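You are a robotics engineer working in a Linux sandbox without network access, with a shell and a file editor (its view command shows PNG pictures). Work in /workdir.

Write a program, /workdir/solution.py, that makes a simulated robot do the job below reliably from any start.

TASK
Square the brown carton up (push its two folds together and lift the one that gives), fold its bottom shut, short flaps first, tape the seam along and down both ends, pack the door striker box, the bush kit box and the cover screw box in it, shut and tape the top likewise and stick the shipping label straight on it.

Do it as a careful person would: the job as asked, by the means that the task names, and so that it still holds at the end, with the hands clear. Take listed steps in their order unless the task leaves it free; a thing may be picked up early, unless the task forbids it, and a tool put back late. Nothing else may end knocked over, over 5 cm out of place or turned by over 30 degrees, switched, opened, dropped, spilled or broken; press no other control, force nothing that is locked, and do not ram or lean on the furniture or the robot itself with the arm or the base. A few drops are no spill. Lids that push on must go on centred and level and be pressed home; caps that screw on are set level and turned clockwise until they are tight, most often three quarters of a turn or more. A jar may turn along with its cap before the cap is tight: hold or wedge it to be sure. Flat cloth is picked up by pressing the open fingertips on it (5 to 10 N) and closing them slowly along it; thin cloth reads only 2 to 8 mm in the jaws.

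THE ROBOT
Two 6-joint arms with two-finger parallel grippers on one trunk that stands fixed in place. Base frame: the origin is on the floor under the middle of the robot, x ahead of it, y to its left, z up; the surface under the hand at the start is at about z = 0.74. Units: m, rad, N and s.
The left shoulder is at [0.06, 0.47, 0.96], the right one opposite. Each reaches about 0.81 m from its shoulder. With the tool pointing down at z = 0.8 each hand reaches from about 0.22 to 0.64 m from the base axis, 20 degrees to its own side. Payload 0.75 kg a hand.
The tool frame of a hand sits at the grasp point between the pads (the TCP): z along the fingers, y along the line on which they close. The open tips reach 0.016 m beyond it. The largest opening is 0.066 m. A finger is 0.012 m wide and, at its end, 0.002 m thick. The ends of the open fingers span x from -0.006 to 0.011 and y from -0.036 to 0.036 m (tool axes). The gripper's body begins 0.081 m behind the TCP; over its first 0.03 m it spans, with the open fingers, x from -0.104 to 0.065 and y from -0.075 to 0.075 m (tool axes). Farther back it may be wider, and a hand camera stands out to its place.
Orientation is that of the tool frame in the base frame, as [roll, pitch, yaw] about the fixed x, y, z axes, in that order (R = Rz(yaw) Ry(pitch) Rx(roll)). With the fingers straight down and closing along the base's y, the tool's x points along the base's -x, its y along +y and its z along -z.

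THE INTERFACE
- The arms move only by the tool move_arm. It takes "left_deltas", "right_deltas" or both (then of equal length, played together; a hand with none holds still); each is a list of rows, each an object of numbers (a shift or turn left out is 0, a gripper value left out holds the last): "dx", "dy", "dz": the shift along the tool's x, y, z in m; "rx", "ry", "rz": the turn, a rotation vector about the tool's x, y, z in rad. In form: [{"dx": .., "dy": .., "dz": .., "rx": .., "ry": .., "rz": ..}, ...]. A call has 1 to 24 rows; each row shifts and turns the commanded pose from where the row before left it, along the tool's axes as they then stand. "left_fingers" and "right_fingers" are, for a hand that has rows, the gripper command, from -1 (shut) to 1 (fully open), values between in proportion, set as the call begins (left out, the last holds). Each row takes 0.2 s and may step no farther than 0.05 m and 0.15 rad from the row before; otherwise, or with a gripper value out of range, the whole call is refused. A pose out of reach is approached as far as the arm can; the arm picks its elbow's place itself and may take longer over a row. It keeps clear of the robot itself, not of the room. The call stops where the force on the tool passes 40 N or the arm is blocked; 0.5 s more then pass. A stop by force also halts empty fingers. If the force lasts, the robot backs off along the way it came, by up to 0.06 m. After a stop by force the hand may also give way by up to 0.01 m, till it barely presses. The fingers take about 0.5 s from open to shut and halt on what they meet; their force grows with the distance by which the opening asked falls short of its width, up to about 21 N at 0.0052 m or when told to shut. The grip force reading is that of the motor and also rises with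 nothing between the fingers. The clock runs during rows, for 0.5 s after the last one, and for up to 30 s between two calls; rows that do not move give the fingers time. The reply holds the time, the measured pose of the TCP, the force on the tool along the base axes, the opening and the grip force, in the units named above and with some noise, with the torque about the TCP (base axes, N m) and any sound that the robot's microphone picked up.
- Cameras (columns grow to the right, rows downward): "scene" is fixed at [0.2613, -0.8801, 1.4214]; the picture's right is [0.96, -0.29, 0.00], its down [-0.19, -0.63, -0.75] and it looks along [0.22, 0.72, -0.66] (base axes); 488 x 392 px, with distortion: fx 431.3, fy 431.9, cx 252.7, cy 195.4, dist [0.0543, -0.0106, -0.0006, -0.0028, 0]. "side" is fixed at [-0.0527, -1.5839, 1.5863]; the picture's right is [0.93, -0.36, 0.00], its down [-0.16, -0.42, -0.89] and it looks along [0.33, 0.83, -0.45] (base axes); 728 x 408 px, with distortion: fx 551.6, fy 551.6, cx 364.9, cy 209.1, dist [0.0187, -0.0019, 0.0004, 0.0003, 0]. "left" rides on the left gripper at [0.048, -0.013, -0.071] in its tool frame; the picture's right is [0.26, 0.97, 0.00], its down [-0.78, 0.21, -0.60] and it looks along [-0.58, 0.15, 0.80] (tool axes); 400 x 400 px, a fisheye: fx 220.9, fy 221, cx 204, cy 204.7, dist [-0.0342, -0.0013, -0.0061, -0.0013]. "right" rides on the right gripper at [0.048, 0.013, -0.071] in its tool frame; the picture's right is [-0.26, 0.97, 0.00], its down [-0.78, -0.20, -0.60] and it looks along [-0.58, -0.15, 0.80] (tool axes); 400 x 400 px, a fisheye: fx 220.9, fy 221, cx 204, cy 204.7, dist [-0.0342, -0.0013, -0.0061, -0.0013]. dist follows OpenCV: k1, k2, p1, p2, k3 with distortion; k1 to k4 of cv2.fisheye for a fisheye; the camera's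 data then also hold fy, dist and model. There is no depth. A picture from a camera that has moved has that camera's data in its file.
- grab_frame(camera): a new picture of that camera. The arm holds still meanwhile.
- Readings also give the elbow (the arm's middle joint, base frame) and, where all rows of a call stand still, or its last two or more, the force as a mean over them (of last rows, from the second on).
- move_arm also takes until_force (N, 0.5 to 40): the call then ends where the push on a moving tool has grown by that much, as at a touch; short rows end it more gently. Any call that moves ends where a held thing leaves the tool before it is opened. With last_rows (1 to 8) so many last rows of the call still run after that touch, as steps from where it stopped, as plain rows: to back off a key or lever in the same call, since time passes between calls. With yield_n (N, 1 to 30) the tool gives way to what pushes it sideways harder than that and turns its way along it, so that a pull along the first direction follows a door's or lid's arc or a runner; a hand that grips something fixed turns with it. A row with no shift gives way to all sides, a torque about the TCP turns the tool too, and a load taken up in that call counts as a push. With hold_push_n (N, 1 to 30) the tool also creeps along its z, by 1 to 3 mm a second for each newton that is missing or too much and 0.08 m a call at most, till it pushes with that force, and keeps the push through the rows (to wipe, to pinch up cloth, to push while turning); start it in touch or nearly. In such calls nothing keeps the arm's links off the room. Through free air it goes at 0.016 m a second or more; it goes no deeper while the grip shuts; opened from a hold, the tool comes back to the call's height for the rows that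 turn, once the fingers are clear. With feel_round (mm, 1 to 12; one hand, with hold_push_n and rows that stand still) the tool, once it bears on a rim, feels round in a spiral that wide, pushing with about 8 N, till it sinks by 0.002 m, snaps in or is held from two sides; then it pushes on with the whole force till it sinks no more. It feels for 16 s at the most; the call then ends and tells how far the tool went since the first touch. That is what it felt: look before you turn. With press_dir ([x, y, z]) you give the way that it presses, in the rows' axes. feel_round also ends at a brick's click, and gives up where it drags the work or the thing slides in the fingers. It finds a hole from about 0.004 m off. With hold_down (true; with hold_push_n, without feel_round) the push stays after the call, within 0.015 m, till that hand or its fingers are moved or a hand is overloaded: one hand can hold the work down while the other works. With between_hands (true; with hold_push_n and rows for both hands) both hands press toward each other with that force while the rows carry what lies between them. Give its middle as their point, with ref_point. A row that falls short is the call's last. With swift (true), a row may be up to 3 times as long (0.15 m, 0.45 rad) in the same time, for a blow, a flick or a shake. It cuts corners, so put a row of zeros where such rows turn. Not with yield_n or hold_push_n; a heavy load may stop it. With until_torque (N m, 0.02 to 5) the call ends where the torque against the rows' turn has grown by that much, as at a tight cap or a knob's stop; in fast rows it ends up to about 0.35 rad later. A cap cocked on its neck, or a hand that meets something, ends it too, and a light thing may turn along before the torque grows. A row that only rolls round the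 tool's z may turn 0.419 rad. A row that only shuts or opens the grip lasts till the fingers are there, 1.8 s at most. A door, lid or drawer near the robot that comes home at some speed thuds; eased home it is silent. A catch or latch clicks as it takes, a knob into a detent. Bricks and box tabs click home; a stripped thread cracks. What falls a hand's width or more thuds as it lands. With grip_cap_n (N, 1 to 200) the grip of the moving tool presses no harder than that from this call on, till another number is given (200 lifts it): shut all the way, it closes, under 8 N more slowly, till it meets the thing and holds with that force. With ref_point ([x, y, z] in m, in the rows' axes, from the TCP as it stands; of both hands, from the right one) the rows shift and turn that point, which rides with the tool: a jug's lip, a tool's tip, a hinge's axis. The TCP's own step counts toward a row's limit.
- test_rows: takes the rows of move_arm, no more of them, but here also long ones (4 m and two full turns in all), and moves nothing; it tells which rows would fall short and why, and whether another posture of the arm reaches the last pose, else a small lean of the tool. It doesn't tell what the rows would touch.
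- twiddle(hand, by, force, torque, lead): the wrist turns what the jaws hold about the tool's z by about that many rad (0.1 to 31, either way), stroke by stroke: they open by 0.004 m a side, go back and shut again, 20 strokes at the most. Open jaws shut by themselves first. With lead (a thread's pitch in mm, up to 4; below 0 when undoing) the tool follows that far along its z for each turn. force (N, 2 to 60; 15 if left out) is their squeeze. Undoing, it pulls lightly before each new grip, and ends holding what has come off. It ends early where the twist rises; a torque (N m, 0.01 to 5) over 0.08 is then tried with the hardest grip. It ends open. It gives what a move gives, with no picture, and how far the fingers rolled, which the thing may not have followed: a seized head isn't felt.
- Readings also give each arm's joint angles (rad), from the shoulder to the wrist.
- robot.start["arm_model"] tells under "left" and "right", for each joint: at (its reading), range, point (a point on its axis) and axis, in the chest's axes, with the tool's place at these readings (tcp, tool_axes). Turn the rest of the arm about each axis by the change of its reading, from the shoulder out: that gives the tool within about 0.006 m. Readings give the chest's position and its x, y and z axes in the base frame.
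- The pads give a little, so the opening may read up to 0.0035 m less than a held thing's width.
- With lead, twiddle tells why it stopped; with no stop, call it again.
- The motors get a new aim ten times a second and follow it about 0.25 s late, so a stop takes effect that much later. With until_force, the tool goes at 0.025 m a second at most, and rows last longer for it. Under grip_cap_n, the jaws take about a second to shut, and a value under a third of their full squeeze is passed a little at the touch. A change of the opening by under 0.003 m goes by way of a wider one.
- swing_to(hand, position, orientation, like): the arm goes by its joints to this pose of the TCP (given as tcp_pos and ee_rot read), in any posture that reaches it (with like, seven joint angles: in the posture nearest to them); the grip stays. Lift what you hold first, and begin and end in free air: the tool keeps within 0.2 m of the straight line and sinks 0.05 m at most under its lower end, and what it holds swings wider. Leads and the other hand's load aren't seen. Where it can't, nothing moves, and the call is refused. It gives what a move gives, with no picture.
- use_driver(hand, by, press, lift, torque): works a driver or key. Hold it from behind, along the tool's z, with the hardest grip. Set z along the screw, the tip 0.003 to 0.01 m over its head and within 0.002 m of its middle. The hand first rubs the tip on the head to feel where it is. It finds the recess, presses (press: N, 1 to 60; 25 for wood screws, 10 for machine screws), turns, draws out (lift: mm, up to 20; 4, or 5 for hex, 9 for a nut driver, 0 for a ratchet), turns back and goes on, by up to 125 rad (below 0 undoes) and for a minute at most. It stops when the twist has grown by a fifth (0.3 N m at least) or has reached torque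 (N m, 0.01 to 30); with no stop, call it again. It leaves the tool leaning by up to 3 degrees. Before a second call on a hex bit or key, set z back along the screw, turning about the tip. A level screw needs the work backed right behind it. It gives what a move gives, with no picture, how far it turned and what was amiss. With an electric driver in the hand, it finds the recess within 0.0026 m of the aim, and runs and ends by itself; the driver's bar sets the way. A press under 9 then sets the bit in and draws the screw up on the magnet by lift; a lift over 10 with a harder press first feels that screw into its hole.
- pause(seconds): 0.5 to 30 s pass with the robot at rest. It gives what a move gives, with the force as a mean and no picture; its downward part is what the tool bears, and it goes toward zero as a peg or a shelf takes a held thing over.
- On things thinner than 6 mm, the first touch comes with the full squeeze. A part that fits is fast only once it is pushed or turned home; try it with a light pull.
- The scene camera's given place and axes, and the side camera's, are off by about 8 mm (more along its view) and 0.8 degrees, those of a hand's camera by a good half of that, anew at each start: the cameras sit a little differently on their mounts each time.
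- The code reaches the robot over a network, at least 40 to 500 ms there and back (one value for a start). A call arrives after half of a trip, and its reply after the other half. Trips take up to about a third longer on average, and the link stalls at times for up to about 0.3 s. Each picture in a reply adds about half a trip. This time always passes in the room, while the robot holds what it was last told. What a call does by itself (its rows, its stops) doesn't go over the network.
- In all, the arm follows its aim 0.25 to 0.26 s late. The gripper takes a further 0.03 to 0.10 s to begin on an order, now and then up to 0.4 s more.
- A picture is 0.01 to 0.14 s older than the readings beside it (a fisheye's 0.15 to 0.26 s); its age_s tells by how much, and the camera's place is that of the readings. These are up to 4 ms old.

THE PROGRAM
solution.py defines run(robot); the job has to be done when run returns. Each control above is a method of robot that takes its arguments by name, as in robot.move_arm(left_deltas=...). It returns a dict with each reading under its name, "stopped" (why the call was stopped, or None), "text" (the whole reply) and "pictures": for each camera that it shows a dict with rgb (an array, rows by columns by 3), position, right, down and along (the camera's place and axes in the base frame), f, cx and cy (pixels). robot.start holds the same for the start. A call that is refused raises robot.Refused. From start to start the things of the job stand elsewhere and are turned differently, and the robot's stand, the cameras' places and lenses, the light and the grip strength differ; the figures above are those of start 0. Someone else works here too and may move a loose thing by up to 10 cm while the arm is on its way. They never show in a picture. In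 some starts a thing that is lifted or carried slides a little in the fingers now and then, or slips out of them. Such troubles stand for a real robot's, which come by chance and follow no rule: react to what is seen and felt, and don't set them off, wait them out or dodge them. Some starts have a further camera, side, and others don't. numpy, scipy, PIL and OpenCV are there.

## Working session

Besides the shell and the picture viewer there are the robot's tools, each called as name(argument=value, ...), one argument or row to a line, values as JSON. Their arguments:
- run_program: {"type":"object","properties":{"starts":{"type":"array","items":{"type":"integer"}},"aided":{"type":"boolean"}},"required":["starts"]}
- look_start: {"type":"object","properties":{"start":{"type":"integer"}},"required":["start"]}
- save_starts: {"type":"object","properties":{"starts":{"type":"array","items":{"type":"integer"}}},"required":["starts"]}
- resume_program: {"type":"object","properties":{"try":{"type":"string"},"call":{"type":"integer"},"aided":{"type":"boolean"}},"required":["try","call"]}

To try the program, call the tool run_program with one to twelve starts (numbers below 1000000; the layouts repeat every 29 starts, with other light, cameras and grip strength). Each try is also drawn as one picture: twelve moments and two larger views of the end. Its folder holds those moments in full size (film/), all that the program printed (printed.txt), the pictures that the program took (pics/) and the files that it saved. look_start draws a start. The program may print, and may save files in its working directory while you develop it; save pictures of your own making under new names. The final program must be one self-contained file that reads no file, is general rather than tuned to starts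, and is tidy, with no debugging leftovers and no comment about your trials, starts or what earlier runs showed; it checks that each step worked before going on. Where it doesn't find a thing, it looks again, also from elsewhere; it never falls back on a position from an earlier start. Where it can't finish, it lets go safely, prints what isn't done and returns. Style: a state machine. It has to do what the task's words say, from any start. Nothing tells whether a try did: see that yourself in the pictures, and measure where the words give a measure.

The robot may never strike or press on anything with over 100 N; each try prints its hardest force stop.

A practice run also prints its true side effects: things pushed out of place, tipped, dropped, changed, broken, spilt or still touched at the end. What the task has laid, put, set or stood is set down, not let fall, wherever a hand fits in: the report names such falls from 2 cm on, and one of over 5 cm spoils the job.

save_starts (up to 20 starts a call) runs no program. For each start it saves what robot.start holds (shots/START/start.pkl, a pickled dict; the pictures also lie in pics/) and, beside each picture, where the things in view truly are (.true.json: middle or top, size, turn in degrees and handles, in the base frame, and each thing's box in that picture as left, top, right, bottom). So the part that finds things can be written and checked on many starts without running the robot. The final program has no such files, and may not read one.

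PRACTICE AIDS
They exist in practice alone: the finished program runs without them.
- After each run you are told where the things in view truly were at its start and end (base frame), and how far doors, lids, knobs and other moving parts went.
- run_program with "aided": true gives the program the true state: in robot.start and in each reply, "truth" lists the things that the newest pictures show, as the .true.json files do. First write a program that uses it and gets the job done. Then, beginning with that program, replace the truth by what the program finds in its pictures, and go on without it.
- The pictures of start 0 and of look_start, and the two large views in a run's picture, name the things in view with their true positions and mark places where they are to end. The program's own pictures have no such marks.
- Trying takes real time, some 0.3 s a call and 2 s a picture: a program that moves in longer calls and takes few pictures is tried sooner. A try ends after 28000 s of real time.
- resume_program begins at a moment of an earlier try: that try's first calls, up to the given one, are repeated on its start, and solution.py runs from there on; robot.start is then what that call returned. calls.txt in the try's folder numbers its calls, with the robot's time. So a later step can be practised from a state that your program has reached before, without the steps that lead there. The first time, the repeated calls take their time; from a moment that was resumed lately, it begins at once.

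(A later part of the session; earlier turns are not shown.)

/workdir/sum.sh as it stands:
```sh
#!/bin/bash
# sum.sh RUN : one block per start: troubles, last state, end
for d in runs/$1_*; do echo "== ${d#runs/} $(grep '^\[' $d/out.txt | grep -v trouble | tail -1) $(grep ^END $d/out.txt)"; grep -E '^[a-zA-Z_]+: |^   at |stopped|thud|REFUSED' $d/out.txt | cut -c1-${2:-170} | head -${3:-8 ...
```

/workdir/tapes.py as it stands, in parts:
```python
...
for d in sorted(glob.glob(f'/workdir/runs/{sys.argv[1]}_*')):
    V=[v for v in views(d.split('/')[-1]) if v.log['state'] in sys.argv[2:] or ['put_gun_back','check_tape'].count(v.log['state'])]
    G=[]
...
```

run_program(
  starts=[13,30,34,36,38,44,45,46,49,51,55,56],
  aided=true,
)

```text
start 13: the program ran to its end; ended at 1002 s after 609 calls; force stops 0; side effects: none; picture: runs/083_start13/film.png
truly, at the start (base frame, m): brown carton middle [0.44, -0.125, 0.742], turned -90.0 degrees; door striker box middle [0.323, 0.072, 0.761], turned -169.0 degrees; brown carton inside top [0.395, -0.125, 0.818], turned -90.0 degrees; bush kit box middle [0.507, 0.082, 0.758], turned -10.0 degrees; cover screw box middle [0.472, 0.201, 0.755], turned -42.0 degrees; shipping label middle [0.588, 0.13, 0.815], turned -90.0 degrees; brown carton left bottom flap middle [0.355, -0.09, 0.748], turned to 0.0 degrees (shut 90.0, open 0.0); brown carton front bottom flap middle [0.351, -0.125, 0.742], turned to 0.0 degrees (shut 90.0, open 0.0); brown carton left wall middle [0.44, -0.09, 0.748], turned to 2.0 degrees (shut 90.0, open 0.0); brown carton back bottom flap middle [0.351, -0.275, 0.751], turned to 0.0 degrees (shut 90.0, open 0.0); brown carton back wall middle [0.44, -0.275, 0.751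], turned to 178.0 degrees (shut 90.0, open 0.0); brown carton right bottom flap middle [0.355, -0.31, 0.744], turned to -0.0 degrees (shut 90.0, open 0.0); brown carton left top flap middle [0.525, -0.09, 0.748], turned to 0.0 degrees (shut 90.0, open 0.0); brown carton right wall middle [0.44, -0.31, 0.744], turned to 2.0 degrees (shut 90.0, open 0.0); brown carton front top flap middle [0.529, -0.125, 0.742], turned to 0.0 degrees (shut 90.0, open 0.0); brown carton back top flap middle [0.529, -0.275, 0.751], turned to 0.0 degrees (shut 90.0, open 0.0)
truly, at the end (base frame, m): brown carton middle [0.438, -0.048, 0.792], turned -57.0 degrees; door striker box middle [0.42, -0.139, 0.768], turned -147.0 degrees; brown carton inside top [0.374, -0.089, 0.748], turned -57.0 degrees; bush kit box middle [0.367, -0.024, 0.765], turned 34.0 degrees; cover screw box middle [0.403, -0.074, 0.758], turned 34.0 degrees; shipping label middle [0.407, -0.069, 0.845], turned -149.0 degrees
truly, parts that move: brown carton left bottom flap turns from 90 (shut) to 0 (open) degrees: 0 at the start, 0 to 127.1 on the way, 89.7 at the end; brown carton front bottom flap turns from 90 (shut) to 0 (open) degrees: 0 at the start, -1 to 90.3 on the way, 90 at the end; brown carton left wall turns from 90 (shut) to 0 (open) degrees: 2 at the start, 2 to 129.8 on the way, 87.6 at the end; brown carton back bottom flap turns from 90 (shut) to 0 (open) degrees: 0 at the start, -0.6 to 90.3 on the way, 90 at the end; brown carton back wall turns from 90 (shut) to 0 (open) degrees: 178 at the start, 50.2 to 178 on the way, 92.4 at the end; brown carton right bottom flap turns from 90 (shut) to 0 (open) degrees: -0 at the start, -0 to 125.9 on the way, 89.7 at the end; brown carton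 left top flap turns from 90 (shut) to 0 (open) degrees: 0 at the start, 0 to 125 on the way, 90 at the end; brown carton right wall turns from 90 (shut) to 0 (open) degrees: 2 at the start, 2 to 129.8 on the way, 87.6 at the end

start 30: the program ran to its end; ended at 1045 s after 651 calls; force stops 0; side effects: none; picture: runs/083_start30/film.png
truly, at the start (base frame, m): brown carton middle [0.477, -0.159, 0.742], turned -74.0 degrees; door striker box middle [0.307, 0.004, 0.761], turned 104.0 degrees; brown carton inside top [0.434, -0.171, 0.818], turned -74.0 degrees; bush kit box middle [0.451, 0.019, 0.758], turned -63.0 degrees; cover screw box middle [0.493, 0.157, 0.755], turned -55.0 degrees; shipping label middle [0.63, 0.077, 0.815], turned -60.0 degrees; brown carton front bottom flap middle [0.391, -0.183, 0.742], turned to 0.0 degrees (shut 90.0, open 0.0); brown carton left bottom flap middle [0.386, -0.148, 0.748], turned to 0.0 degrees (shut 90.0, open 0.0); brown carton back bottom flap middle [0.432, -0.327, 0.751], turned to 0.0 degrees (shut 90.0, open 0.0); brown carton left wall middle [0.467, -0.125, 0.748], turned to 2.0 degrees (shut 90.0, open 0.0); brown carton right bottom flap middle [0.445, -0.36, 0.744], turned to -0.0 degrees (shut 90.0, open 0.0); brown carton back wall middle [0.517, -0.303, 0.751], turned to 178.0 degrees (shut 90.0, open 0.0); brown carton left top flap middle [0.549, -0.102, 0.748], turned to 0.0 degrees (shut 90.0, open 0.0); brown carton right wall middle [0.527, -0.337, 0.744], turned to 2.0 degrees (shut 90.0, open 0.0); label feeder middle [0.658, 0.094, 0.777], turned -60.0 degrees; brown carton front top flap middle [0.562, -0.135, 0.742], turned to 0.0 degrees (shut 90.0, open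 0.0)
truly, at the end (base frame, m): brown carton middle [0.449, -0.04, 0.792], turned -63.0 degrees; brown carton inside top [0.38, -0.075, 0.748], turned -63.0 degrees; bush kit box middle [0.379, -0.01, 0.765], turned 30.0 degrees; cover screw box middle [0.408, -0.063, 0.758], turned -152.0 degrees; shipping label middle [0.415, -0.057, 0.845], turned -156.0 degrees; brown carton right top flap middle [0.413, -0.144, 0.839], turned to 89.9 degrees (shut 90.0, open 0.0); brown carton back top flap middle [0.348, -0.097, 0.843], turned to 89.8 degrees (shut 90.0, open 0.0); brown carton right wall middle [0.432, -0.177, 0.792], turned to 87.8 degrees (shut 90.0, open 0.0); brown carton back wall middle [0.314, -0.114, 0.793], turned to 92.2 degrees (shut 90.0, open 0.0)
truly, parts that move: brown carton front bottom flap turns from 90 (shut) to 0 (open) degrees: 0 at the start, 0 to 90.3 on the way, 90 at the end; brown carton left bottom flap turns from 90 (shut) to 0 (open) degrees: 0 at the start, 0 to 125.9 on the way, 89.7 at the end; brown carton back bottom flap turns from 90 (shut) to 0 (open) degrees: 0 at the start, 0 to 90.3 on the way, 90 at the end; brown carton left wall turns from 90 (shut) to 0 (open) degrees: 2 at the start, 2 to 128.9 on the way, 87.8 at the end; brown carton right bottom flap turns from 90 (shut) to 0 (open) degrees: -0 at the start, -0 to 127.7 on the way, 89.7 at the end; brown carton back wall turns from 90 (shut) to 0 (open) degrees: 178 at the start, 51.1 to 178 on the way, 92.2 at the end; brown carton left top flap turns from 90 (shut) to 0 (open) degrees: 0 at the start, 0 to 124.1 on the way, 89.9 at the end; brown carton right wall turns from 90 (shut) to 0 (open) degrees: 2 at the start, 2 to 128.9 on the way, 87.8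 at the end

start 34: the program ran to its end; ended at 1057 s after 619 calls; force stops 0; side effects: none; picture: runs/083_start34/film.png
truly, at the start (base frame, m): brown carton middle [0.409, -0.189, 0.742], turned -38.0 degrees; door striker box middle [0.411, 0.091, 0.761], turned 72.0 degrees; brown carton inside top [0.382, -0.224, 0.818], turned -38.0 degrees; bush kit box middle [0.529, -0.011, 0.758], turned 60.0 degrees; cover screw box middle [0.308, 0.203, 0.755], turned -159.0 degrees; shipping label middle [0.61, 0.164, 0.815], turned -61.0 degrees; brown carton front bottom flap middle [0.355, -0.259, 0.742], turned to 0.0 degrees (shut 90.0, open 0.0); brown carton left wall middle [0.382, -0.167, 0.748], turned to 2.0 degrees (shut 90.0, open 0.0); brown carton left bottom flap middle [0.329, -0.234, 0.748], turned to 0.0 degrees (shut 90.0, open 0.0); brown carton back wall middle [0.527, -0.281, 0.751], turned to 178.0 degrees (shut 90.0, open 0.0); brown carton back bottom flap middle [0.473, -0.351, 0.751], turned to 0.0 degrees (shut 90.0, open 0.0); brown carton front top flap middle [0.464, -0.119, 0.742], turned to 0.0 degrees (shut 90.0, open 0.0); brown carton left top flap middle [0.434, -0.1, 0.748], turned to 0.0 degrees (shut 90.0, open 0.0); brown carton back top flap middle [0.582, -0.211, 0.751], turned to 0.0 degrees (shut 90.0, open 0.0); brown carton right top flap middle [0.607, -0.236, 0.744], turned to -0.0 degrees (shut 90.0, open 0.0); red tape gun middle [0.484, -0.516, 0.769], turned 10.0 degrees
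truly, at the end (base frame, m): brown carton middle [0.455, -0.043, 0.792], turned -65.0 degrees; door striker box middle [0.417, -0.136, 0.768], turned 23.0 degrees; brown carton inside top [0.385, -0.076, 0.748], turned -65.0 degrees; bush kit box middle [0.381, -0.011, 0.765], turned -153.0 degrees; cover screw box middle [0.414, -0.065, 0.758], turned 27.0 degrees; shipping label middle [0.422, -0.06, 0.845], turned -156.0 degrees; brown carton right top flap middle [0.417, -0.145, 0.839], turned to 90.0 degrees (shut 90.0, open 0.0); brown carton back top flap middle [0.353, -0.097, 0.843], turned to 89.8 degrees (shut 90.0, open 0.0); brown carton right wall middle [0.434, -0.179, 0.792], turned to 87.9 degrees (shut 90.0, open 0.0); brown carton back wall middle [0.318, -0.113, 0.792], turned to 92.1 degrees (shut 90.0, open 0.0); red tape gun middle [0.482, -0.518, 0.769], turned 10.0 degrees
truly, parts that move: brown carton front bottom flap turns from 90 (shut) to 0 (open) degrees: 0 at the start, -1.2 to 90.3 on the way, 90 at the end; brown carton left wall turns from 90 (shut) to 0 (open) degrees: 2 at the start, 2 to 128.6 on the way, 87.9 at the end; brown carton left bottom flap turns from 90 (shut) to 0 (open) degrees: 0 at the start, 0 to 126.9 on the way, 89.7 at the end; brown carton back wall turns from 90 (shut) to 0 (open) degrees: 178 at the start, 51.4 to 178 on the way, 92.1 at the end; brown carton back bottom flap turns from 90 (shut) to 0 (open) degrees: 0 at the start, -1.1 to 90 on the way, 90 at the end; brown carton front top flap turns from 90 (shut) to 0 (open) degrees: 0 at the start, -0.7 to 90.3 on the way, 90.3 at the end; brown carton left top flap turns from 90 (shut) to 0 (open) degrees: 0 at the start, 0 to 126 on the way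, 90 at the end; brown carton back top flap turns from 90 (shut) to 0 (open) degrees: 0 at the start, -0.4 to 90.3 on the way, 89.8 at the end

start 36: the program ran to its end; ended at 1305 s after 869 calls; force stops 0; side effects: bush kit box was let fall 2 cm into its place; picture: runs/083_start36/film.png
truly, at the start (base frame, m): brown carton middle [0.511, -0.05, 0.742], turned -91.0 degrees; door striker box middle [0.326, 0.18, 0.761], turned 179.0 degrees; brown carton inside top [0.467, -0.049, 0.818], turned -91.0 degrees; bush kit box middle [0.449, 0.121, 0.758], turned 2.0 degrees; cover screw box middle [0.612, 0.145, 0.755], turned -166.0 degrees; shipping label middle [0.541, 0.253, 0.815], turned -77.0 degrees; label feeder middle [0.573, 0.261, 0.777], turned -77.0 degrees; brown carton front bottom flap middle [0.423, -0.048, 0.742], turned to 0.0 degrees (shut 90.0, open 0.0); brown carton left bottom flap middle [0.427, -0.013, 0.748], turned to 0.0 degrees (shut 90.0, open 0.0); brown carton back bottom flap middle [0.42, -0.198, 0.751], turned to 0.0 degrees (shut 90.0, open 0.0); brown carton right bottom flap middle [0.423, -0.233, 0.744], turned to -0.0 degrees (shut 90.0, open 0.0); brown carton left wall middle [0.512, -0.015, 0.748], turned to 2.0 degrees (shut 90.0, open 0.0); brown carton back wall middle [0.508, -0.2, 0.751], turned to 178.0 degrees (shut 90.0, open 0.0); brown carton right wall middle [0.508, -0.235, 0.744], turned to 2.0 degrees (shut 90.0, open 0.0)
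truly, at the end (base frame, m): brown carton middle [0.429, -0.038, 0.792], turned -56.0 degrees; shipping label middle [0.4, -0.058, 0.845], turned -146.0 degrees
truly, parts that move: brown carton front bottom flap turns from 90 (shut) to 0 (open) degrees: 0 at the start, 0 to 90.3 on the way, 89.9 at the end; brown carton left bottom flap turns from 90 (shut) to 0 (open) degrees: 0 at the start, 0 to 126.8 on the way, 89.7 at the end; brown carton back bottom flap turns from 90 (shut) to 0 (open) degrees: 0 at the start, 0 to 90.3 on the way, 90 at the end; brown carton right bottom flap turns from 90 (shut) to 0 (open) degrees: -0 at the start, -0 to 127.1 on the way, 89.7 at the end; brown carton left wall turns from 90 (shut) to 0 (open) degrees: 2 at the start, 2 to 129.2 on the way, 88.4 at the end; brown carton back wall turns from 90 (shut) to 0 (open) degrees: 178 at the start, 50.8 to 178 on the way, 91.6 at the end; brown carton right wall turns from 90 (shut) to 0 (open) degrees: 2 at the start, 2 to 129.2 on the way, 88.4 at the end; brown carton left top flap turns from 90 (shut) to 0 (open) degrees: 0 at the start, 0 to 125 on the way, 90 at the end

start 38: the program ran to its end; ended at 1172 s after 715 calls; force stops 0; side effects: bush kit box was let fall 2 cm into its place; picture: runs/083_start38/film.png
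truly, at the start (base frame, m): door striker box middle [0.343, 0.218, 0.761], turned 108.0 degrees; brown carton inside top [0.358, -0.144, 0.818], turned -85.0 degrees; bush kit box middle [0.407, 0.068, 0.758], turned 161.0 degrees; cover screw box middle [0.487, 0.19, 0.755], turned -140.0 degrees; shipping label middle [0.575, 0.057, 0.815], turned -123.0 degrees; brown carton back wall middle [0.416, -0.29, 0.751], turned to 178.0 degrees (shut 90.0, open 0.0); brown carton back top flap middle [0.504, -0.282, 0.751], turned to 0.0 degrees (shut 90.0, open 0.0); brown carton right wall middle [0.419, -0.325, 0.744], turned to 2.0 degrees (shut 90.0, open 0.0); brown carton back bottom flap middle [0.327, -0.297, 0.751], turned to 0.0 degrees (shut 90.0, open 0.0); brown carton left wall middle [0.399, -0.105, 0.748], turned to 2.0 degrees (shut 90.0, open 0.0); brown carton front top flap middle [0.491, -0.132, 0.742], turned to 0.0 degrees (shut 90.0, open 0.0); brown carton right top flap middle [0.503, -0.317, 0.744], turned to -0.0 degrees (shut 90.0, open 0.0); brown carton left top flap middle [0.484, -0.098, 0.748], turned to 0.0 degrees (shut 90.0, open 0.0); brown carton front bottom flap middle [0.314, -0.148, 0.742], turned to 0.0 degrees (shut 90.0, open 0.0); brown carton right bottom flap middle [0.334, -0.332, 0.744], turned to -0.0 degrees (shut 90.0, open 0.0); brown carton left bottom flap middle [0.315, -0.113, 0.748], turned to 0.0 degrees (shut 90.0, open 0.0)
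truly, at the end (base frame, m): brown carton middle [0.436, -0.05, 0.792], turned -58.0 degrees; shipping label middle [0.402, -0.069, 0.845], turned -150.0 degrees; brown carton right top flap middle [0.409, -0.156, 0.839], turned to 89.9 degrees (shut 90.0, open 0.0); brown carton back top flap middle [0.34, -0.115, 0.844], turned to 89.2 degrees (shut 90.0, open 0.0); brown carton back wall middle [0.307, -0.135, 0.792], turned to 92.0 degrees (shut 90.0, open 0.0); brown carton right wall middle [0.43, -0.188, 0.792], turned to 88.0 degrees (shut 90.0, open 0.0); brown carton front top flap middle [0.403, -0.07, 0.843], turned to 90.2 degrees (shut 90.0, open 0.0); red tape gun middle [0.486, -0.515, 0.769], turned 10.0 degrees
truly, parts that move: brown carton back wall turns from 90 (shut) to 0 (open) degrees: 178 at the start, 51 to 178 on the way, 92 at the end; brown carton back top flap turns from 90 (shut) to 0 (open) degrees: 0 at the start, -0.6 to 90.3 on the way, 89.2 at the end; brown carton right wall turns from 90 (shut) to 0 (open) degrees: 2 at the start, 2 to 129 on the way, 88 at the end; brown carton back bottom flap turns from 90 (shut) to 0 (open) degrees: 0 at the start, 0 to 90.3 on the way, 90 at the end; brown carton left wall turns from 90 (shut) to 0 (open) degrees: 2 at the start, 2 to 129 on the way, 88 at the end; brown carton front top flap turns from 90 (shut) to 0 (open) degrees: 0 at the start, -0.1 to 90.3 on the way, 90.2 at the end; brown carton right top flap turns from 90 (shut) to 0 (open) degrees: -0 at the start, -0 to 126.4 on the way, 89.9 at the end; brown carton left top flap turns from 90 (shut) to 0 (open) degrees: 0 at the start, 0 to 124.1 on the way, 89.9 at the end

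start 44: the program ran to its end; ended at 807 s after 497 calls; force stops 1, the hardest at 40 N; side effects: sp carton front bottom is still touched; sp gun is still touched; picture: runs/083_start44/film.png
truly, at the start (base frame, m): brown carton middle [0.406, -0.163, 0.742], turned -75.0 degrees; door striker box middle [0.431, 0.038, 0.761], turned -85.0 degrees; brown carton inside top [0.363, -0.175, 0.818], turned -75.0 degrees; bush kit box middle [0.589, 0.032, 0.758], turned -143.0 degrees; cover screw box middle [0.292, 0.099, 0.755], turned -165.0 degrees; shipping label middle [0.417, 0.203, 0.815], turned -54.0 degrees; brown carton back wall middle [0.445, -0.308, 0.751], turned to 178.0 degrees (shut 90.0, open 0.0); brown carton back bottom flap middle [0.359, -0.331, 0.751], turned to 0.0 degrees (shut 90.0, open 0.0); brown carton front bottom flap middle [0.32, -0.186, 0.742], turned to 0.0 degrees (shut 90.0, open 0.0); brown carton left wall middle [0.397, -0.129, 0.748], turned to 2.0 degrees (shut 90.0, open 0.0); brown carton right wall middle [0.454, -0.342, 0.744], turned to 2.0 degrees (shut 90.0, open 0.0); brown carton left bottom flap middle [0.315, -0.151, 0.748], turned to 0.0 degrees (shut 90.0, open 0.0); brown carton right bottom flap middle [0.372, -0.364, 0.744], turned to -0.0 degrees (shut 90.0, open 0.0); brown carton back top flap middle [0.531, -0.285, 0.751], turned to 0.0 degrees (shut 90.0, open 0.0); brown carton front top flap middle [0.492, -0.14, 0.742], turned to 0.0 degrees (shut 90.0, open 0.0); brown carton left top flap middle [0.479, -0.107, 0.748], turned to 0.0 degrees (shut 90.0, open 0.0)
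truly, at the end (base frame, m): brown carton middle [0.248, -0.045, 0.866], turned -55.0 degrees; door striker box middle [0.588, 0.27, 0.761], turned 134.0 degrees; brown carton inside top [0.311, -0.001, 0.911], turned -55.0 degrees; bush kit box middle [0.523, 0.095, 0.758], turned 90.0 degrees; brown carton right bottom flap middle [0.355, -0.062, 0.913], turned to 89.7 degrees (shut 90.0, open 0.0); brown carton back bottom flap middle [0.345, 0.018, 0.917], turned to 89.6 degrees (shut 90.0, open 0.0); brown carton front bottom flap middle [0.279, -0.023, 0.917], turned to 89.7 degrees (shut 90.0, open 0.0); red tape gun middle [0.408, -0.15, 1.053], turned -133.0 degrees; brown carton right wall middle [0.376, -0.094, 0.866], turned to 88.2 degrees (shut 90.0, open 0.0); brown carton back wall middle [0.376, 0.04, 0.866], turned to 91.8 degrees (shut 90.0, open 0.0); brown carton left bottom flap middle [0.269, 0.057, 0.913], turned to 89.7 degrees (shut 90.0, open 0.0); brown carton right top flap middle [0.376, -0.094, 0.782], turned to -0.0 degrees (shut 90.0, open 0.0); brown carton front top flap middle [0.248, -0.044, 0.778], turned to 0.7 degrees (shut 90.0, open 0.0)
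truly, parts that move: brown carton back wall turns from 90 (shut) to 0 (open) degrees: 178 at the start, 50.6 to 178 on the way, 91.8 at the end; brown carton back bottom flap turns from 90 (shut) to 0 (open) degrees: 0 at the start, -1.5 to 90.3 on the way, 89.6 at the end; brown carton front bottom flap turns from 90 (shut) to 0 (open) degrees: 0 at the start, -1.5 to 90.3 on the way, 89.7 at the end; brown carton left wall turns from 90 (shut) to 0 (open) degrees: 2 at the start, 2 to 129.4 on the way, 88.2 at the end; brown carton right wall turns from 90 (shut) to 0 (open) degrees: 2 at the start, 2 to 129.4 on the way, 88.2 at the end; brown carton left bottom flap turns from 90 (shut) to 0 (open) degrees: 0 at the start, 0 to 126.9 on the way, 89.7 at the end; brown carton right bottom flap turns from 90 (shut) to 0 (open) degrees: -0 at the start, -0 to 124.5 on the way, 89.7 at the end; brown carton back top flap turns from 90 (shut) to 0 (open) degrees: 0 at the start, -1.2 to 0.7 on the way, -1.2 at the end

start 45: the program ran to its end; ended at 1376 s after 778 calls; force stops 0; side effects: cover screw box was let fall 3 cm into its place; picture: runs/083_start45/film.png
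truly, at the start (base frame, m): brown carton middle [0.47, -0.289, 0.742], turned 11.0 degrees; door striker box middle [0.398, 0.023, 0.761], turned -18.0 degrees; brown carton inside top [0.479, -0.332, 0.818], turned 11.0 degrees; bush kit box middle [0.578, -0.025, 0.758], turned 17.0 degrees; cover screw box middle [0.394, 0.195, 0.755], turned -86.0 degrees; shipping label middle [0.614, 0.156, 0.815], turned -62.0 degrees; brown carton left bottom flap middle [0.452, -0.379, 0.748], turned to 0.0 degrees (shut 90.0, open 0.0); brown carton left wall middle [0.436, -0.295, 0.748], turned to 2.0 degrees (shut 90.0, open 0.0); brown carton front bottom flap middle [0.487, -0.376, 0.742], turned to 0.0 degrees (shut 90.0, open 0.0); brown carton left top flap middle [0.42, -0.212, 0.748], turned to 0.0 degrees (shut 90.0, open 0.0); brown carton front top flap middle [0.454, -0.201, 0.742], turned to 0.0 degrees (shut 90.0, open 0.0); brown carton back wall middle [0.618, -0.261, 0.751], turned to 178.0 degrees (shut 90.0, open 0.0); brown carton back bottom flap middle [0.634, -0.348, 0.751], turned to 0.0 degrees (shut 90.0, open 0.0); red tape gun middle [0.534, -0.566, 0.769], turned 10.0 degrees; brown carton back top flap middle [0.601, -0.174, 0.751], turned to 0.0 degrees (shut 90.0, open 0.0); label feeder middle [0.643, 0.171, 0.777], turned -62.0 degrees
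truly, at the end (base frame, m): brown carton middle [0.437, -0.052, 0.792], turned -59.0 degrees; bush kit box middle [0.368, -0.024, 0.765], turned 31.0 degrees; shipping label middle [0.404, -0.072, 0.845], turned -151.0 degrees
truly, parts that move: brown carton left bottom flap turns from 90 (shut) to 0 (open) degrees: 0 at the start, 0 to 126.9 on the way, 89.7 at the end; brown carton left wall turns from 90 (shut) to 0 (open) degrees: 2 at the start, 2 to 129.4 on the way, 87.4 at the end; brown carton front bottom flap turns from 90 (shut) to 0 (open) degrees: 0 at the start, 0 to 90.2 on the way, 90 at the end; brown carton left top flap turns from 90 (shut) to 0 (open) degrees: 0 at the start, 0 to 124.9 on the way, 89.9 at the end; brown carton front top flap turns from 90 (shut) to 0 (open) degrees: 0 at the start, -0.3 to 90.2 on the way, 90.2 at the end; brown carton back wall turns from 90 (shut) to 0 (open) degrees: 178 at the start, 50.6 to 178 on the way, 92.6 at the end; brown carton back bottom flap turns from 90 (shut) to 0 (open) degrees: 0 at the start, -0.1 to 90.3 on the way, 90 at the end; brown carton back top flap turns from 90 (shut) to 0 (open) degrees: 0 at the start, -1.2 to 90.1 on the way, 89.5 at the end

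start 46: the program ran to its end; ended at 1163 s after 692 calls; force stops 0; side effects: none; picture: runs/083_start46/film.png
truly, at the start (base frame, m): brown carton middle [0.358, -0.099, 0.742], turned 23.0 degrees; door striker box middle [0.497, 0.349, 0.761], turned 6.0 degrees; brown carton inside top [0.375, -0.14, 0.818], turned 23.0 degrees; bush kit box middle [0.331, 0.19, 0.758], turned 4.0 degrees; cover screw box middle [0.43, 0.155, 0.755], turned 12.0 degrees; shipping label middle [0.613, 0.189, 0.815], turned -67.0 degrees; brown carton left wall middle [0.326, -0.113, 0.748], turned to 2.0 degrees (shut 90.0, open 0.0); brown carton left top flap middle [0.293, -0.034, 0.748], turned to 0.0 degrees (shut 90.0, open 0.0); brown carton left bottom flap middle [0.358, -0.191, 0.748], turned to 0.0 degrees (shut 90.0, open 0.0); brown carton front top flap middle [0.324, -0.017, 0.742], turned to 0.0 degrees (shut 90.0, open 0.0); brown carton front bottom flap middle [0.392, -0.181, 0.742], turned to 0.0 degrees (shut 90.0, open 0.0); brown carton back wall middle [0.496, -0.042, 0.751], turned to 178.0 degrees (shut 90.0, open 0.0); brown carton back top flap middle [0.462, 0.04, 0.751], turned to 0.0 degrees (shut 90.0, open 0.0); brown carton back bottom flap middle [0.531, -0.124, 0.751], turned to 0.0 degrees (shut 90.0, open 0.0); brown carton right bottom flap middle [0.562, -0.106, 0.745], turned to 0.4 degrees (shut 90.0, open 0.0); red tape gun middle [0.434, -0.416, 0.769], turned 10.0 degrees
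truly, at the end (base frame, m): brown carton middle [0.443, -0.044, 0.792], turned -62.0 degrees; shipping label middle [0.412, -0.062, 0.845], turned -154.0 degrees; red tape gun middle [0.433, -0.416, 0.769], turned 10.0 degrees; brown carton right top flap middle [0.41, -0.146, 0.839], turned to 90.0 degrees (shut 90.0, open 0.0)
truly, parts that move: brown carton left wall turns from 90 (shut) to 0 (open) degrees: 2 at the start, 2 to 129 on the way, 89 at the end; brown carton left top flap turns from 90 (shut) to 0 (open) degrees: 0 at the start, 0 to 126 on the way, 90 at the end; brown carton left bottom flap turns from 90 (shut) to 0 (open) degrees: 0 at the start, 0 to 126.6 on the way, 89.7 at the end; brown carton front top flap turns from 90 (shut) to 0 (open) degrees: 0 at the start, -0.3 to 90.3 on the way, 90.3 at the end; brown carton front bottom flap turns from 90 (shut) to 0 (open) degrees: 0 at the start, -1.5 to 90.3 on the way, 90 at the end; brown carton back wall turns from 90 (shut) to 0 (open) degrees: 178 at the start, 51 to 178 on the way, 91 at the end; brown carton back top flap turns from 90 (shut) to 0 (open) degrees: 0 at the start, -0.9 to 90.3 on the way, 89.8 at the end; brown carton back bottom flap turns from 90 (shut) to 0 (open) degrees: 0 at the start, -1.5 to 90.3 on the way, 90 at the end

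start 49: the program ran to its end; ended at 1430 s after 872 calls; force stops 0; side effects: none; picture: runs/083_start49/film.png
truly, at the start (base frame, m): brown carton middle [0.51, -0.093, 0.742], turned -132.0 degrees; door striker box middle [0.347, 0.185, 0.761], turned 32.0 degrees; brown carton inside top [0.477, -0.063, 0.818], turned -132.0 degrees; bush kit box middle [0.477, 0.166, 0.758], turned -9.0 degrees; cover screw box middle [0.484, 0.303, 0.755], turned 127.0 degrees; shipping label middle [0.587, 0.221, 0.815], turned -112.0 degrees; brown carton back bottom flap middle [0.343, -0.144, 0.751], turned to 0.0 degrees (shut 90.0, open 0.0); brown carton right bottom flap middle [0.323, -0.173, 0.744], turned to -0.0 degrees (shut 90.0, open 0.0); brown carton front bottom flap middle [0.444, -0.033, 0.742], turned to 0.0 degrees (shut 90.0, open 0.0); brown carton left bottom flap middle [0.471, -0.01, 0.748], turned to 0.0 degrees (shut 90.0, open 0.0); brown carton back wall middle [0.409, -0.204, 0.751], turned to 178.0 degrees (shut 90.0, open 0.0); brown carton right wall middle [0.386, -0.23, 0.744], turned to 2.0 degrees (shut 90.0, open 0.0); brown carton left wall middle [0.534, -0.067, 0.748], turned to 2.0 degrees (shut 90.0, open 0.0); label feeder middle [0.618, 0.209, 0.777], turned -112.0 degrees; brown carton back top flap middle [0.475, -0.263, 0.751], turned to 0.0 degrees (shut 90.0, open 0.0); brown carton right top flap middle [0.449, -0.287, 0.744], turned to -0.0 degrees (shut 90.0, open 0.0)
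truly, at the end (base frame, m): brown carton middle [0.438, -0.05, 0.792], turned -61.0 degrees; shipping label middle [0.587, 0.221, 0.815], turned -112.0 degrees
truly, parts that move: brown carton back bottom flap turns from 90 (shut) to 0 (open) degrees: 0 at the start, 0 to 90.3 on the way, 90 at the end; brown carton right bottom flap turns from 90 (shut) to 0 (open) degrees: -0 at the start, -0 to 127.1 on the way, 89.7 at the end; brown carton front bottom flap turns from 90 (shut) to 0 (open) degrees: 0 at the start, 0 to 90.3 on the way, 90 at the end; brown carton left bottom flap turns from 90 (shut) to 0 (open) degrees: 0 at the start, 0 to 126.7 on the way, 89.7 at the end; brown carton back wall turns from 90 (shut) to 0 (open) degrees: 178 at the start, 50.5 to 178 on the way, 92.1 at the end; brown carton right wall turns from 90 (shut) to 0 (open) degrees: 2 at the start, 2 to 129.5 on the way, 87.9 at the end; brown carton left wall turns from 90 (shut) to 0 (open) degrees: 2 at the start, 2 to 129.5 on the way, 87.9 at the end; brown carton back top flap turns from 90 (shut) to 0 (open) degrees: 0 at the start, -0.7 to 90.3 on the way, 87.7 at the end

start 51: the program ran to its end; ended at 1317 s after 887 calls; force stops 0; side effects: none; picture: runs/083_start51/film.png
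truly, at the start (base frame, m): brown carton middle [0.401, -0.192, 0.742], turned -104.0 degrees; door striker box middle [0.293, 0.035, 0.761], turned 87.0 degrees; brown carton inside top [0.357, -0.182, 0.818], turned -104.0 degrees; bush kit box middle [0.474, 0.089, 0.758], turned -78.0 degrees; cover screw box middle [0.378, 0.067, 0.755], turned -62.0 degrees; shipping label middle [0.552, 0.124, 0.815], turned -97.0 degrees; brown carton front bottom flap middle [0.314, -0.171, 0.742], turned to 0.0 degrees (shut 90.0, open 0.0); brown carton left bottom flap middle [0.327, -0.138, 0.748], turned to 0.0 degrees (shut 90.0, open 0.0); brown carton left wall middle [0.409, -0.158, 0.748], turned to 2.0 degrees (shut 90.0, open 0.0); brown carton back wall middle [0.365, -0.338, 0.751], turned to 178.0 degrees (shut 90.0, open 0.0); brown carton back bottom flap middle [0.279, -0.317, 0.751], turned to 0.0 degrees (shut 90.0, open 0.0); brown carton left top flap middle [0.492, -0.178, 0.748], turned to 0.0 degrees (shut 90.0, open 0.0); brown carton front top flap middle [0.487, -0.213, 0.742], turned to 0.0 degrees (shut 90.0, open 0.0); brown carton right bottom flap middle [0.275, -0.352, 0.744], turned to -0.0 degrees (shut 90.0, open 0.0); brown carton right wall middle [0.357, -0.372, 0.744], turned to 2.0 degrees (shut 90.0, open 0.0); brown carton back top flap middle [0.452, -0.359, 0.751], turned to 0.0 degrees (shut 90.0, open 0.0)
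truly, at the end (base frame, m): brown carton middle [0.427, -0.048, 0.792], turned -57.0 degrees; shipping label middle [0.396, -0.07, 0.845], turned -148.0 degrees
truly, parts that move: brown carton front bottom flap turns from 90 (shut) to 0 (open) degrees: 0 at the start, -0.8 to 90.2 on the way, 90 at the end; brown carton left bottom flap turns from 90 (shut) to 0 (open) degrees: 0 at the start, 0 to 125.7 on the way, 89.7 at the end; brown carton left wall turns from 90 (shut) to 0 (open) degrees: 2 at the start, 2 to 128.4 on the way, 88.1 at the end; brown carton back wall turns from 90 (shut) to 0 (open) degrees: 178 at the start, 51.6 to 178 on the way, 91.9 at the end; brown carton back bottom flap turns from 90 (shut) to 0 (open) degrees: 0 at the start, -0.9 to 90 on the way, 90 at the end; brown carton left top flap turns from 90 (shut) to 0 (open) degrees: 0 at the start, 0 to 123.9 on the way, 89.7 at the end; brown carton front top flap turns from 90 (shut) to 0 (open) degrees: 0 at the start, 0 to 90 on the way, 89.9 at the end; brown carton right bottom flap turns from 90 (shut) to 0 (open) degrees: -0 at the start, -0 to 127.1 on the way, 89.7 at the end

start 55: the program ran to its end; ended at 280 s after 198 calls; force stops 0; side effects: none; picture: runs/083_start55/film.png
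truly, at the start (base frame, m): brown carton middle [0.438, -0.111, 0.742], turned -95.0 degrees; door striker box middle [0.311, 0.192, 0.761], turned -82.0 degrees; brown carton inside top [0.394, -0.108, 0.818], turned -95.0 degrees; bush kit box middle [0.511, 0.098, 0.758], turned -88.0 degrees; cover screw box middle [0.437, 0.116, 0.755], turned 19.0 degrees; shipping label middle [0.588, 0.13, 0.815], turned -90.0 degrees; brown carton left bottom flap middle [0.357, -0.069, 0.748], turned to 0.0 degrees (shut 90.0, open 0.0); brown carton front bottom flap middle [0.35, -0.104, 0.742], turned to 0.0 degrees (shut 90.0, open 0.0); brown carton left wall middle [0.441, -0.076, 0.748], turned to 2.0 degrees (shut 90.0, open 0.0); brown carton back bottom flap middle [0.337, -0.253, 0.751], turned to 0.0 degrees (shut 90.0, open 0.0); brown carton back wall middle [0.426, -0.261, 0.751], turned to 178.0 degrees (shut 90.0, open 0.0); brown carton right bottom flap middle [0.338, -0.289, 0.744], turned to -0.0 degrees (shut 90.0, open 0.0); brown carton left top flap middle [0.526, -0.084, 0.748], turned to 0.0 degrees (shut 90.0, open 0.0); brown carton right wall middle [0.423, -0.296, 0.744], turned to 2.0 degrees (shut 90.0, open 0.0); brown carton front top flap middle [0.527, -0.119, 0.742], turned to 0.0 degrees (shut 90.0, open 0.0); brown carton back top flap middle [0.514, -0.268, 0.751], turned to 0.0 degrees (shut 90.0, open 0.0)
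truly, at the end (base frame, m): brown carton middle [0.438, -0.111, 0.742], turned -95.0 degrees; door striker box middle [0.34, 0.243, 0.761], turned -180.0 degrees; brown carton inside top [0.394, -0.108, 0.818], turned -95.0 degrees; bush kit box middle [0.507, 0.055, 0.758], turned -83.0 degrees; cover screw box middle [0.476, 0.226, 0.755], turned 134.0 degrees; shipping label middle [0.588, 0.13, 0.815], turned -90.0 degrees; brown carton right bottom flap middle [0.338, -0.289, 0.744], turned to -0.0 degrees (shut 90.0, open 0.0); brown carton back bottom flap middle [0.337, -0.253, 0.751], turned to 0.0 degrees (shut 90.0, open 0.0); brown carton right wall middle [0.423, -0.296, 0.744], turned to 2.0 degrees (shut 90.0, open 0.0); brown carton back wall middle [0.426, -0.261, 0.751], turned to 178.0 degrees (shut 90.0, open 0.0); red tape gun middle [0.484, -0.516, 0.769], turned 10.0 degrees
truly, parts that move: brown carton left bottom flap turns from 90 (shut) to 0 (open) degrees: 0 at the start, 0 to 0 on the way, 0 at the end; brown carton front bottom flap turns from 90 (shut) to 0 (open) degrees: 0 at the start, 0 to 0 on the way, 0 at the end; brown carton left wall turns from 90 (shut) to 0 (open) degrees: 2 at the start, 2 to 2 on the way, 2 at the end; brown carton back bottom flap turns from 90 (shut) to 0 (open) degrees: 0 at the start, 0 to 0 on the way, 0 at the end; brown carton back wall turns from 90 (shut) to 0 (open) degrees: 178 at the start, 178 to 178 on the way, 178 at the end; brown carton right bottom flap turns from 90 (shut) to 0 (open) degrees: -0 at the start, -0 to -0 on the way, -0 at the end; brown carton left top flap turns from 90 (shut) to 0 (open) degrees: 0 at the start, 0 to 0 on the way, 0 at the end; brown carton right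 wall turns from 90 (shut) to 0 (open) degrees: 2 at the start, 2 to 2 on the way, 2 at the end

start 56: the program ran to its end; ended at 508 s after 299 calls; force stops 0; side effects: none; picture: runs/083_start56/film.png
truly, at the start (base frame, m): brown carton middle [0.449, -0.287, 0.742], turned -114.0 degrees; door striker box middle [0.333, -0.015, 0.761], turned -105.0 degrees; brown carton inside top [0.408, -0.269, 0.818], turned -114.0 degrees; bush kit box middle [0.61, -0.12, 0.758], turned 70.0 degrees; cover screw box middle [0.531, 0.181, 0.755], turned 19.0 degrees; shipping label middle [0.504, 0.021, 0.815], turned -73.0 degrees; brown carton back wall middle [0.387, -0.424, 0.751], turned to 178.0 degrees (shut 90.0, open 0.0); brown carton back bottom flap middle [0.306, -0.388, 0.751], turned to 0.0 degrees (shut 90.0, open 0.0); label feeder middle [0.536, 0.031, 0.777], turned -73.0 degrees; brown carton right bottom flap middle [0.296, -0.421, 0.744], turned to -0.0 degrees (shut 90.0, open 0.0); brown carton back top flap middle [0.468, -0.46, 0.751], turned to 0.0 degrees (shut 90.0, open 0.0); brown carton front bottom flap middle [0.368, -0.251, 0.742], turned to 0.0 degrees (shut 90.0, open 0.0); brown carton left wall middle [0.463, -0.255, 0.748], turned to 2.0 degrees (shut 90.0, open 0.0); brown carton left bottom flap middle [0.385, -0.22, 0.748], turned to 0.0 degrees (shut 90.0, open 0.0); brown carton front top flap middle [0.53, -0.324, 0.742], turned to 0.0 degrees (shut 90.0, open 0.0); brown carton left top flap middle [0.541, -0.29, 0.748], turned to 0.0 degrees (shut 90.0, open 0.0)
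truly, at the end (base frame, m): brown carton middle [0.438, -0.25, 0.742], turned -104.0 degrees; door striker box middle [0.33, 0.241, 0.761], turned 179.0 degrees; brown carton inside top [0.395, -0.239, 0.818], turned -104.0 degrees; bush kit box middle [0.473, 0.279, 0.758], turned -90.0 degrees; cover screw box middle [0.531, 0.181, 0.755], turned 19.0 degrees; shipping label middle [0.504, 0.021, 0.815], turned -73.0 degrees; brown carton right bottom flap middle [0.312, -0.409, 0.744], turned to -0.0 degrees (shut 90.0, open 0.0); brown carton back bottom flap middle [0.316, -0.374, 0.751], turned to 0.1 degrees (shut 90.0, open 0.0); brown carton back wall middle [0.403, -0.395, 0.751], turned to 178.0 degrees (shut 90.0, open 0.0); red tape gun middle [0.484, -0.616, 0.769], turned 10.0 degrees; brown carton back top flap middle [0.489, -0.417, 0.751], turned to 0.0 degrees (shut 90.0, open 0.0)
truly, parts that move: brown carton back wall turns from 90 (shut) to 0 (open) degrees: 178 at the start, 178 to 178 on the way, 178 at the end; brown carton back bottom flap turns from 90 (shut) to 0 (open) degrees: 0 at the start, 0 to 0.1 on the way, 0.1 at the end; brown carton right bottom flap turns from 90 (shut) to 0 (open) degrees: -0 at the start, -0 to -0 on the way, -0 at the end; brown carton back top flap turns from 90 (shut) to 0 (open) degrees: 0 at the start, 0 to 0 on the way, 0 at the end; brown carton front bottom flap turns from 90 (shut) to 0 (open) degrees: 0 at the start, 0 to 0 on the way, 0 at the end; brown carton left wall turns from 90 (shut) to 0 (open) degrees: 2 at the start, 2 to 2 on the way, 2 at the end; brown carton left bottom flap turns from 90 (shut) to 0 (open) degrees: 0 at the start, 0 to 0.4 on the way, 0.4 at the end; brown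 carton front top flap turns from 90 (shut) to 0 (open) degrees: 0 at the start, 0 to 0 on the way, 0 at the end
```

```bash
cd /workdir; ./sum.sh 083 150 9
```

```text
== 083_start13 [37] press_label #584 t969 r1389 END t1002 r1426 left: 0
== 083_start30 [41] press_label #627 t1014 r1458 END t1045 r1500 left: 0
pack: the door striker box cannot be gripped where it is
   at Trouble [('pack', 712), ('pick', 222)]
== 083_start34 [37] press_label #595 t1024 r1452 END t1057 r1497 left: 0
== 083_start36 [60] press_label #839 t1274 r1872 END t1305 r1903 left: 0
check_tape: the tape has a gap
   at Trouble [('check_tape', 670)]
pack: the fingers missed the cover screw box
   at Trouble [('pack', 712), ('pick', 236)]
pack: the cover screw box cannot be gripped where it is
   at Trouble [('pack', 712), ('pick', 222)]
tape_seam: the tape does not come off the roll
   at Trouble [('tape_seam', 612), ('roll_to', 603)]
== 083_start38 [50] press_label #693 t1140 r1725 END t1172 r1760 left: 0
tape_seam: the tape does not come off the roll
   at Trouble [('tape_seam', 612), ('roll_to', 603)]
check_tape: the tape has a gap
   at Trouble [('check_tape', 670)]
== 083_start44 [43] recover #493 t805 r1243 END t805 r1246 left: 7
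tape_seam: the tape does not come off the roll
   at Trouble [('tape_seam', 612), ('roll_to', 603)]
tape_seam: the tape does not come off the roll
   at Trouble [('tape_seam', 612), ('roll_to', 603)]
tape_seam: the tape does not come off the roll
   at Trouble [('tape_seam', 612), ('roll_to', 603)]
tape_near_end: the tape does not take on the carton
   at Trouble [('tape_near_end', 597)]
  #439 L653 r(466,-546,852)e(294,40,-36)F(-8,2,0)g22.0 stopped in row 4 (right hand): the force on the tool passed its limit at 40 N (the readings are
== 083_start45 [50] press_label #748 t1340 r1917 END t1376 r1958 left: 0
check_tape: the tape has a gap
   at Trouble [('check_tape', 670)]
== 083_start46 [44] press_label #668 t1130 r1721 END t1163 r1767 left: 0
tape_seam: the tape does not come off the roll
   at Trouble [('tape_seam', 612), ('roll_to', 603)]
== 083_start49 [68] give_up #861 t1414 r2248 END t1430 r2258 left: 3
check_tape: the tape has a gap
   at Trouble [('check_tape', 670)]
check_tape: the tape has a gap
   at Trouble [('check_tape', 670)]
check_tape: the tape has a gap
   at Trouble [('check_tape', 670)]
check_tape: the tape has a gap
   at Trouble [('check_tape', 670)]
== 083_start51 [64] press_label #863 t1285 r1983 END t1317 r2015 left: 0
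  #80 L200 l(343,240,853)e(-46,-194,-7)F(0,1,0)g0.0 stopped in row 1 (left hand): the held thing left the tool; the commanded pose is now the measured
make_room: the left arm was stopped on its way
   at Trouble [('make_room', 121), ('park', 195), ('set_down', 200)]
square_up: the carton stays flat
   at Trouble [('square_up', 361)]
cut_tape: the tape was not heard to part
   at Trouble [('cut_tape', 642)]
check_tape: the tape has a gap
   at Trouble [('check_tape', 670)]
== 083_start55 [18] give_up #191 t268 r352 END t280 r363 left: 8
make_room: the bush kit box cannot be put aside
   at Trouble [('make_room', 124)]
make_room: the bush kit box cannot be put aside
   at Trouble [('make_room', 124)]
make_room: the bush kit box cannot be put aside
   at Trouble [('make_room', 124)]
make_room: the bush kit box cannot be put aside
   at Trouble [('make_room', 124)]
== 083_start56 [19] give_up #292 t497 r591 END t508 r600 left: 8
```

```bash
cd /workdir && export OMP_NUM_THREADS=1 OPENBLAS_NUM_THREADS=1; sed -i "s/\['put_gun_back','check_tape'\]/['check_tape']/" tapes.py; ./tapes.py 083
```

```text
(no output)
```

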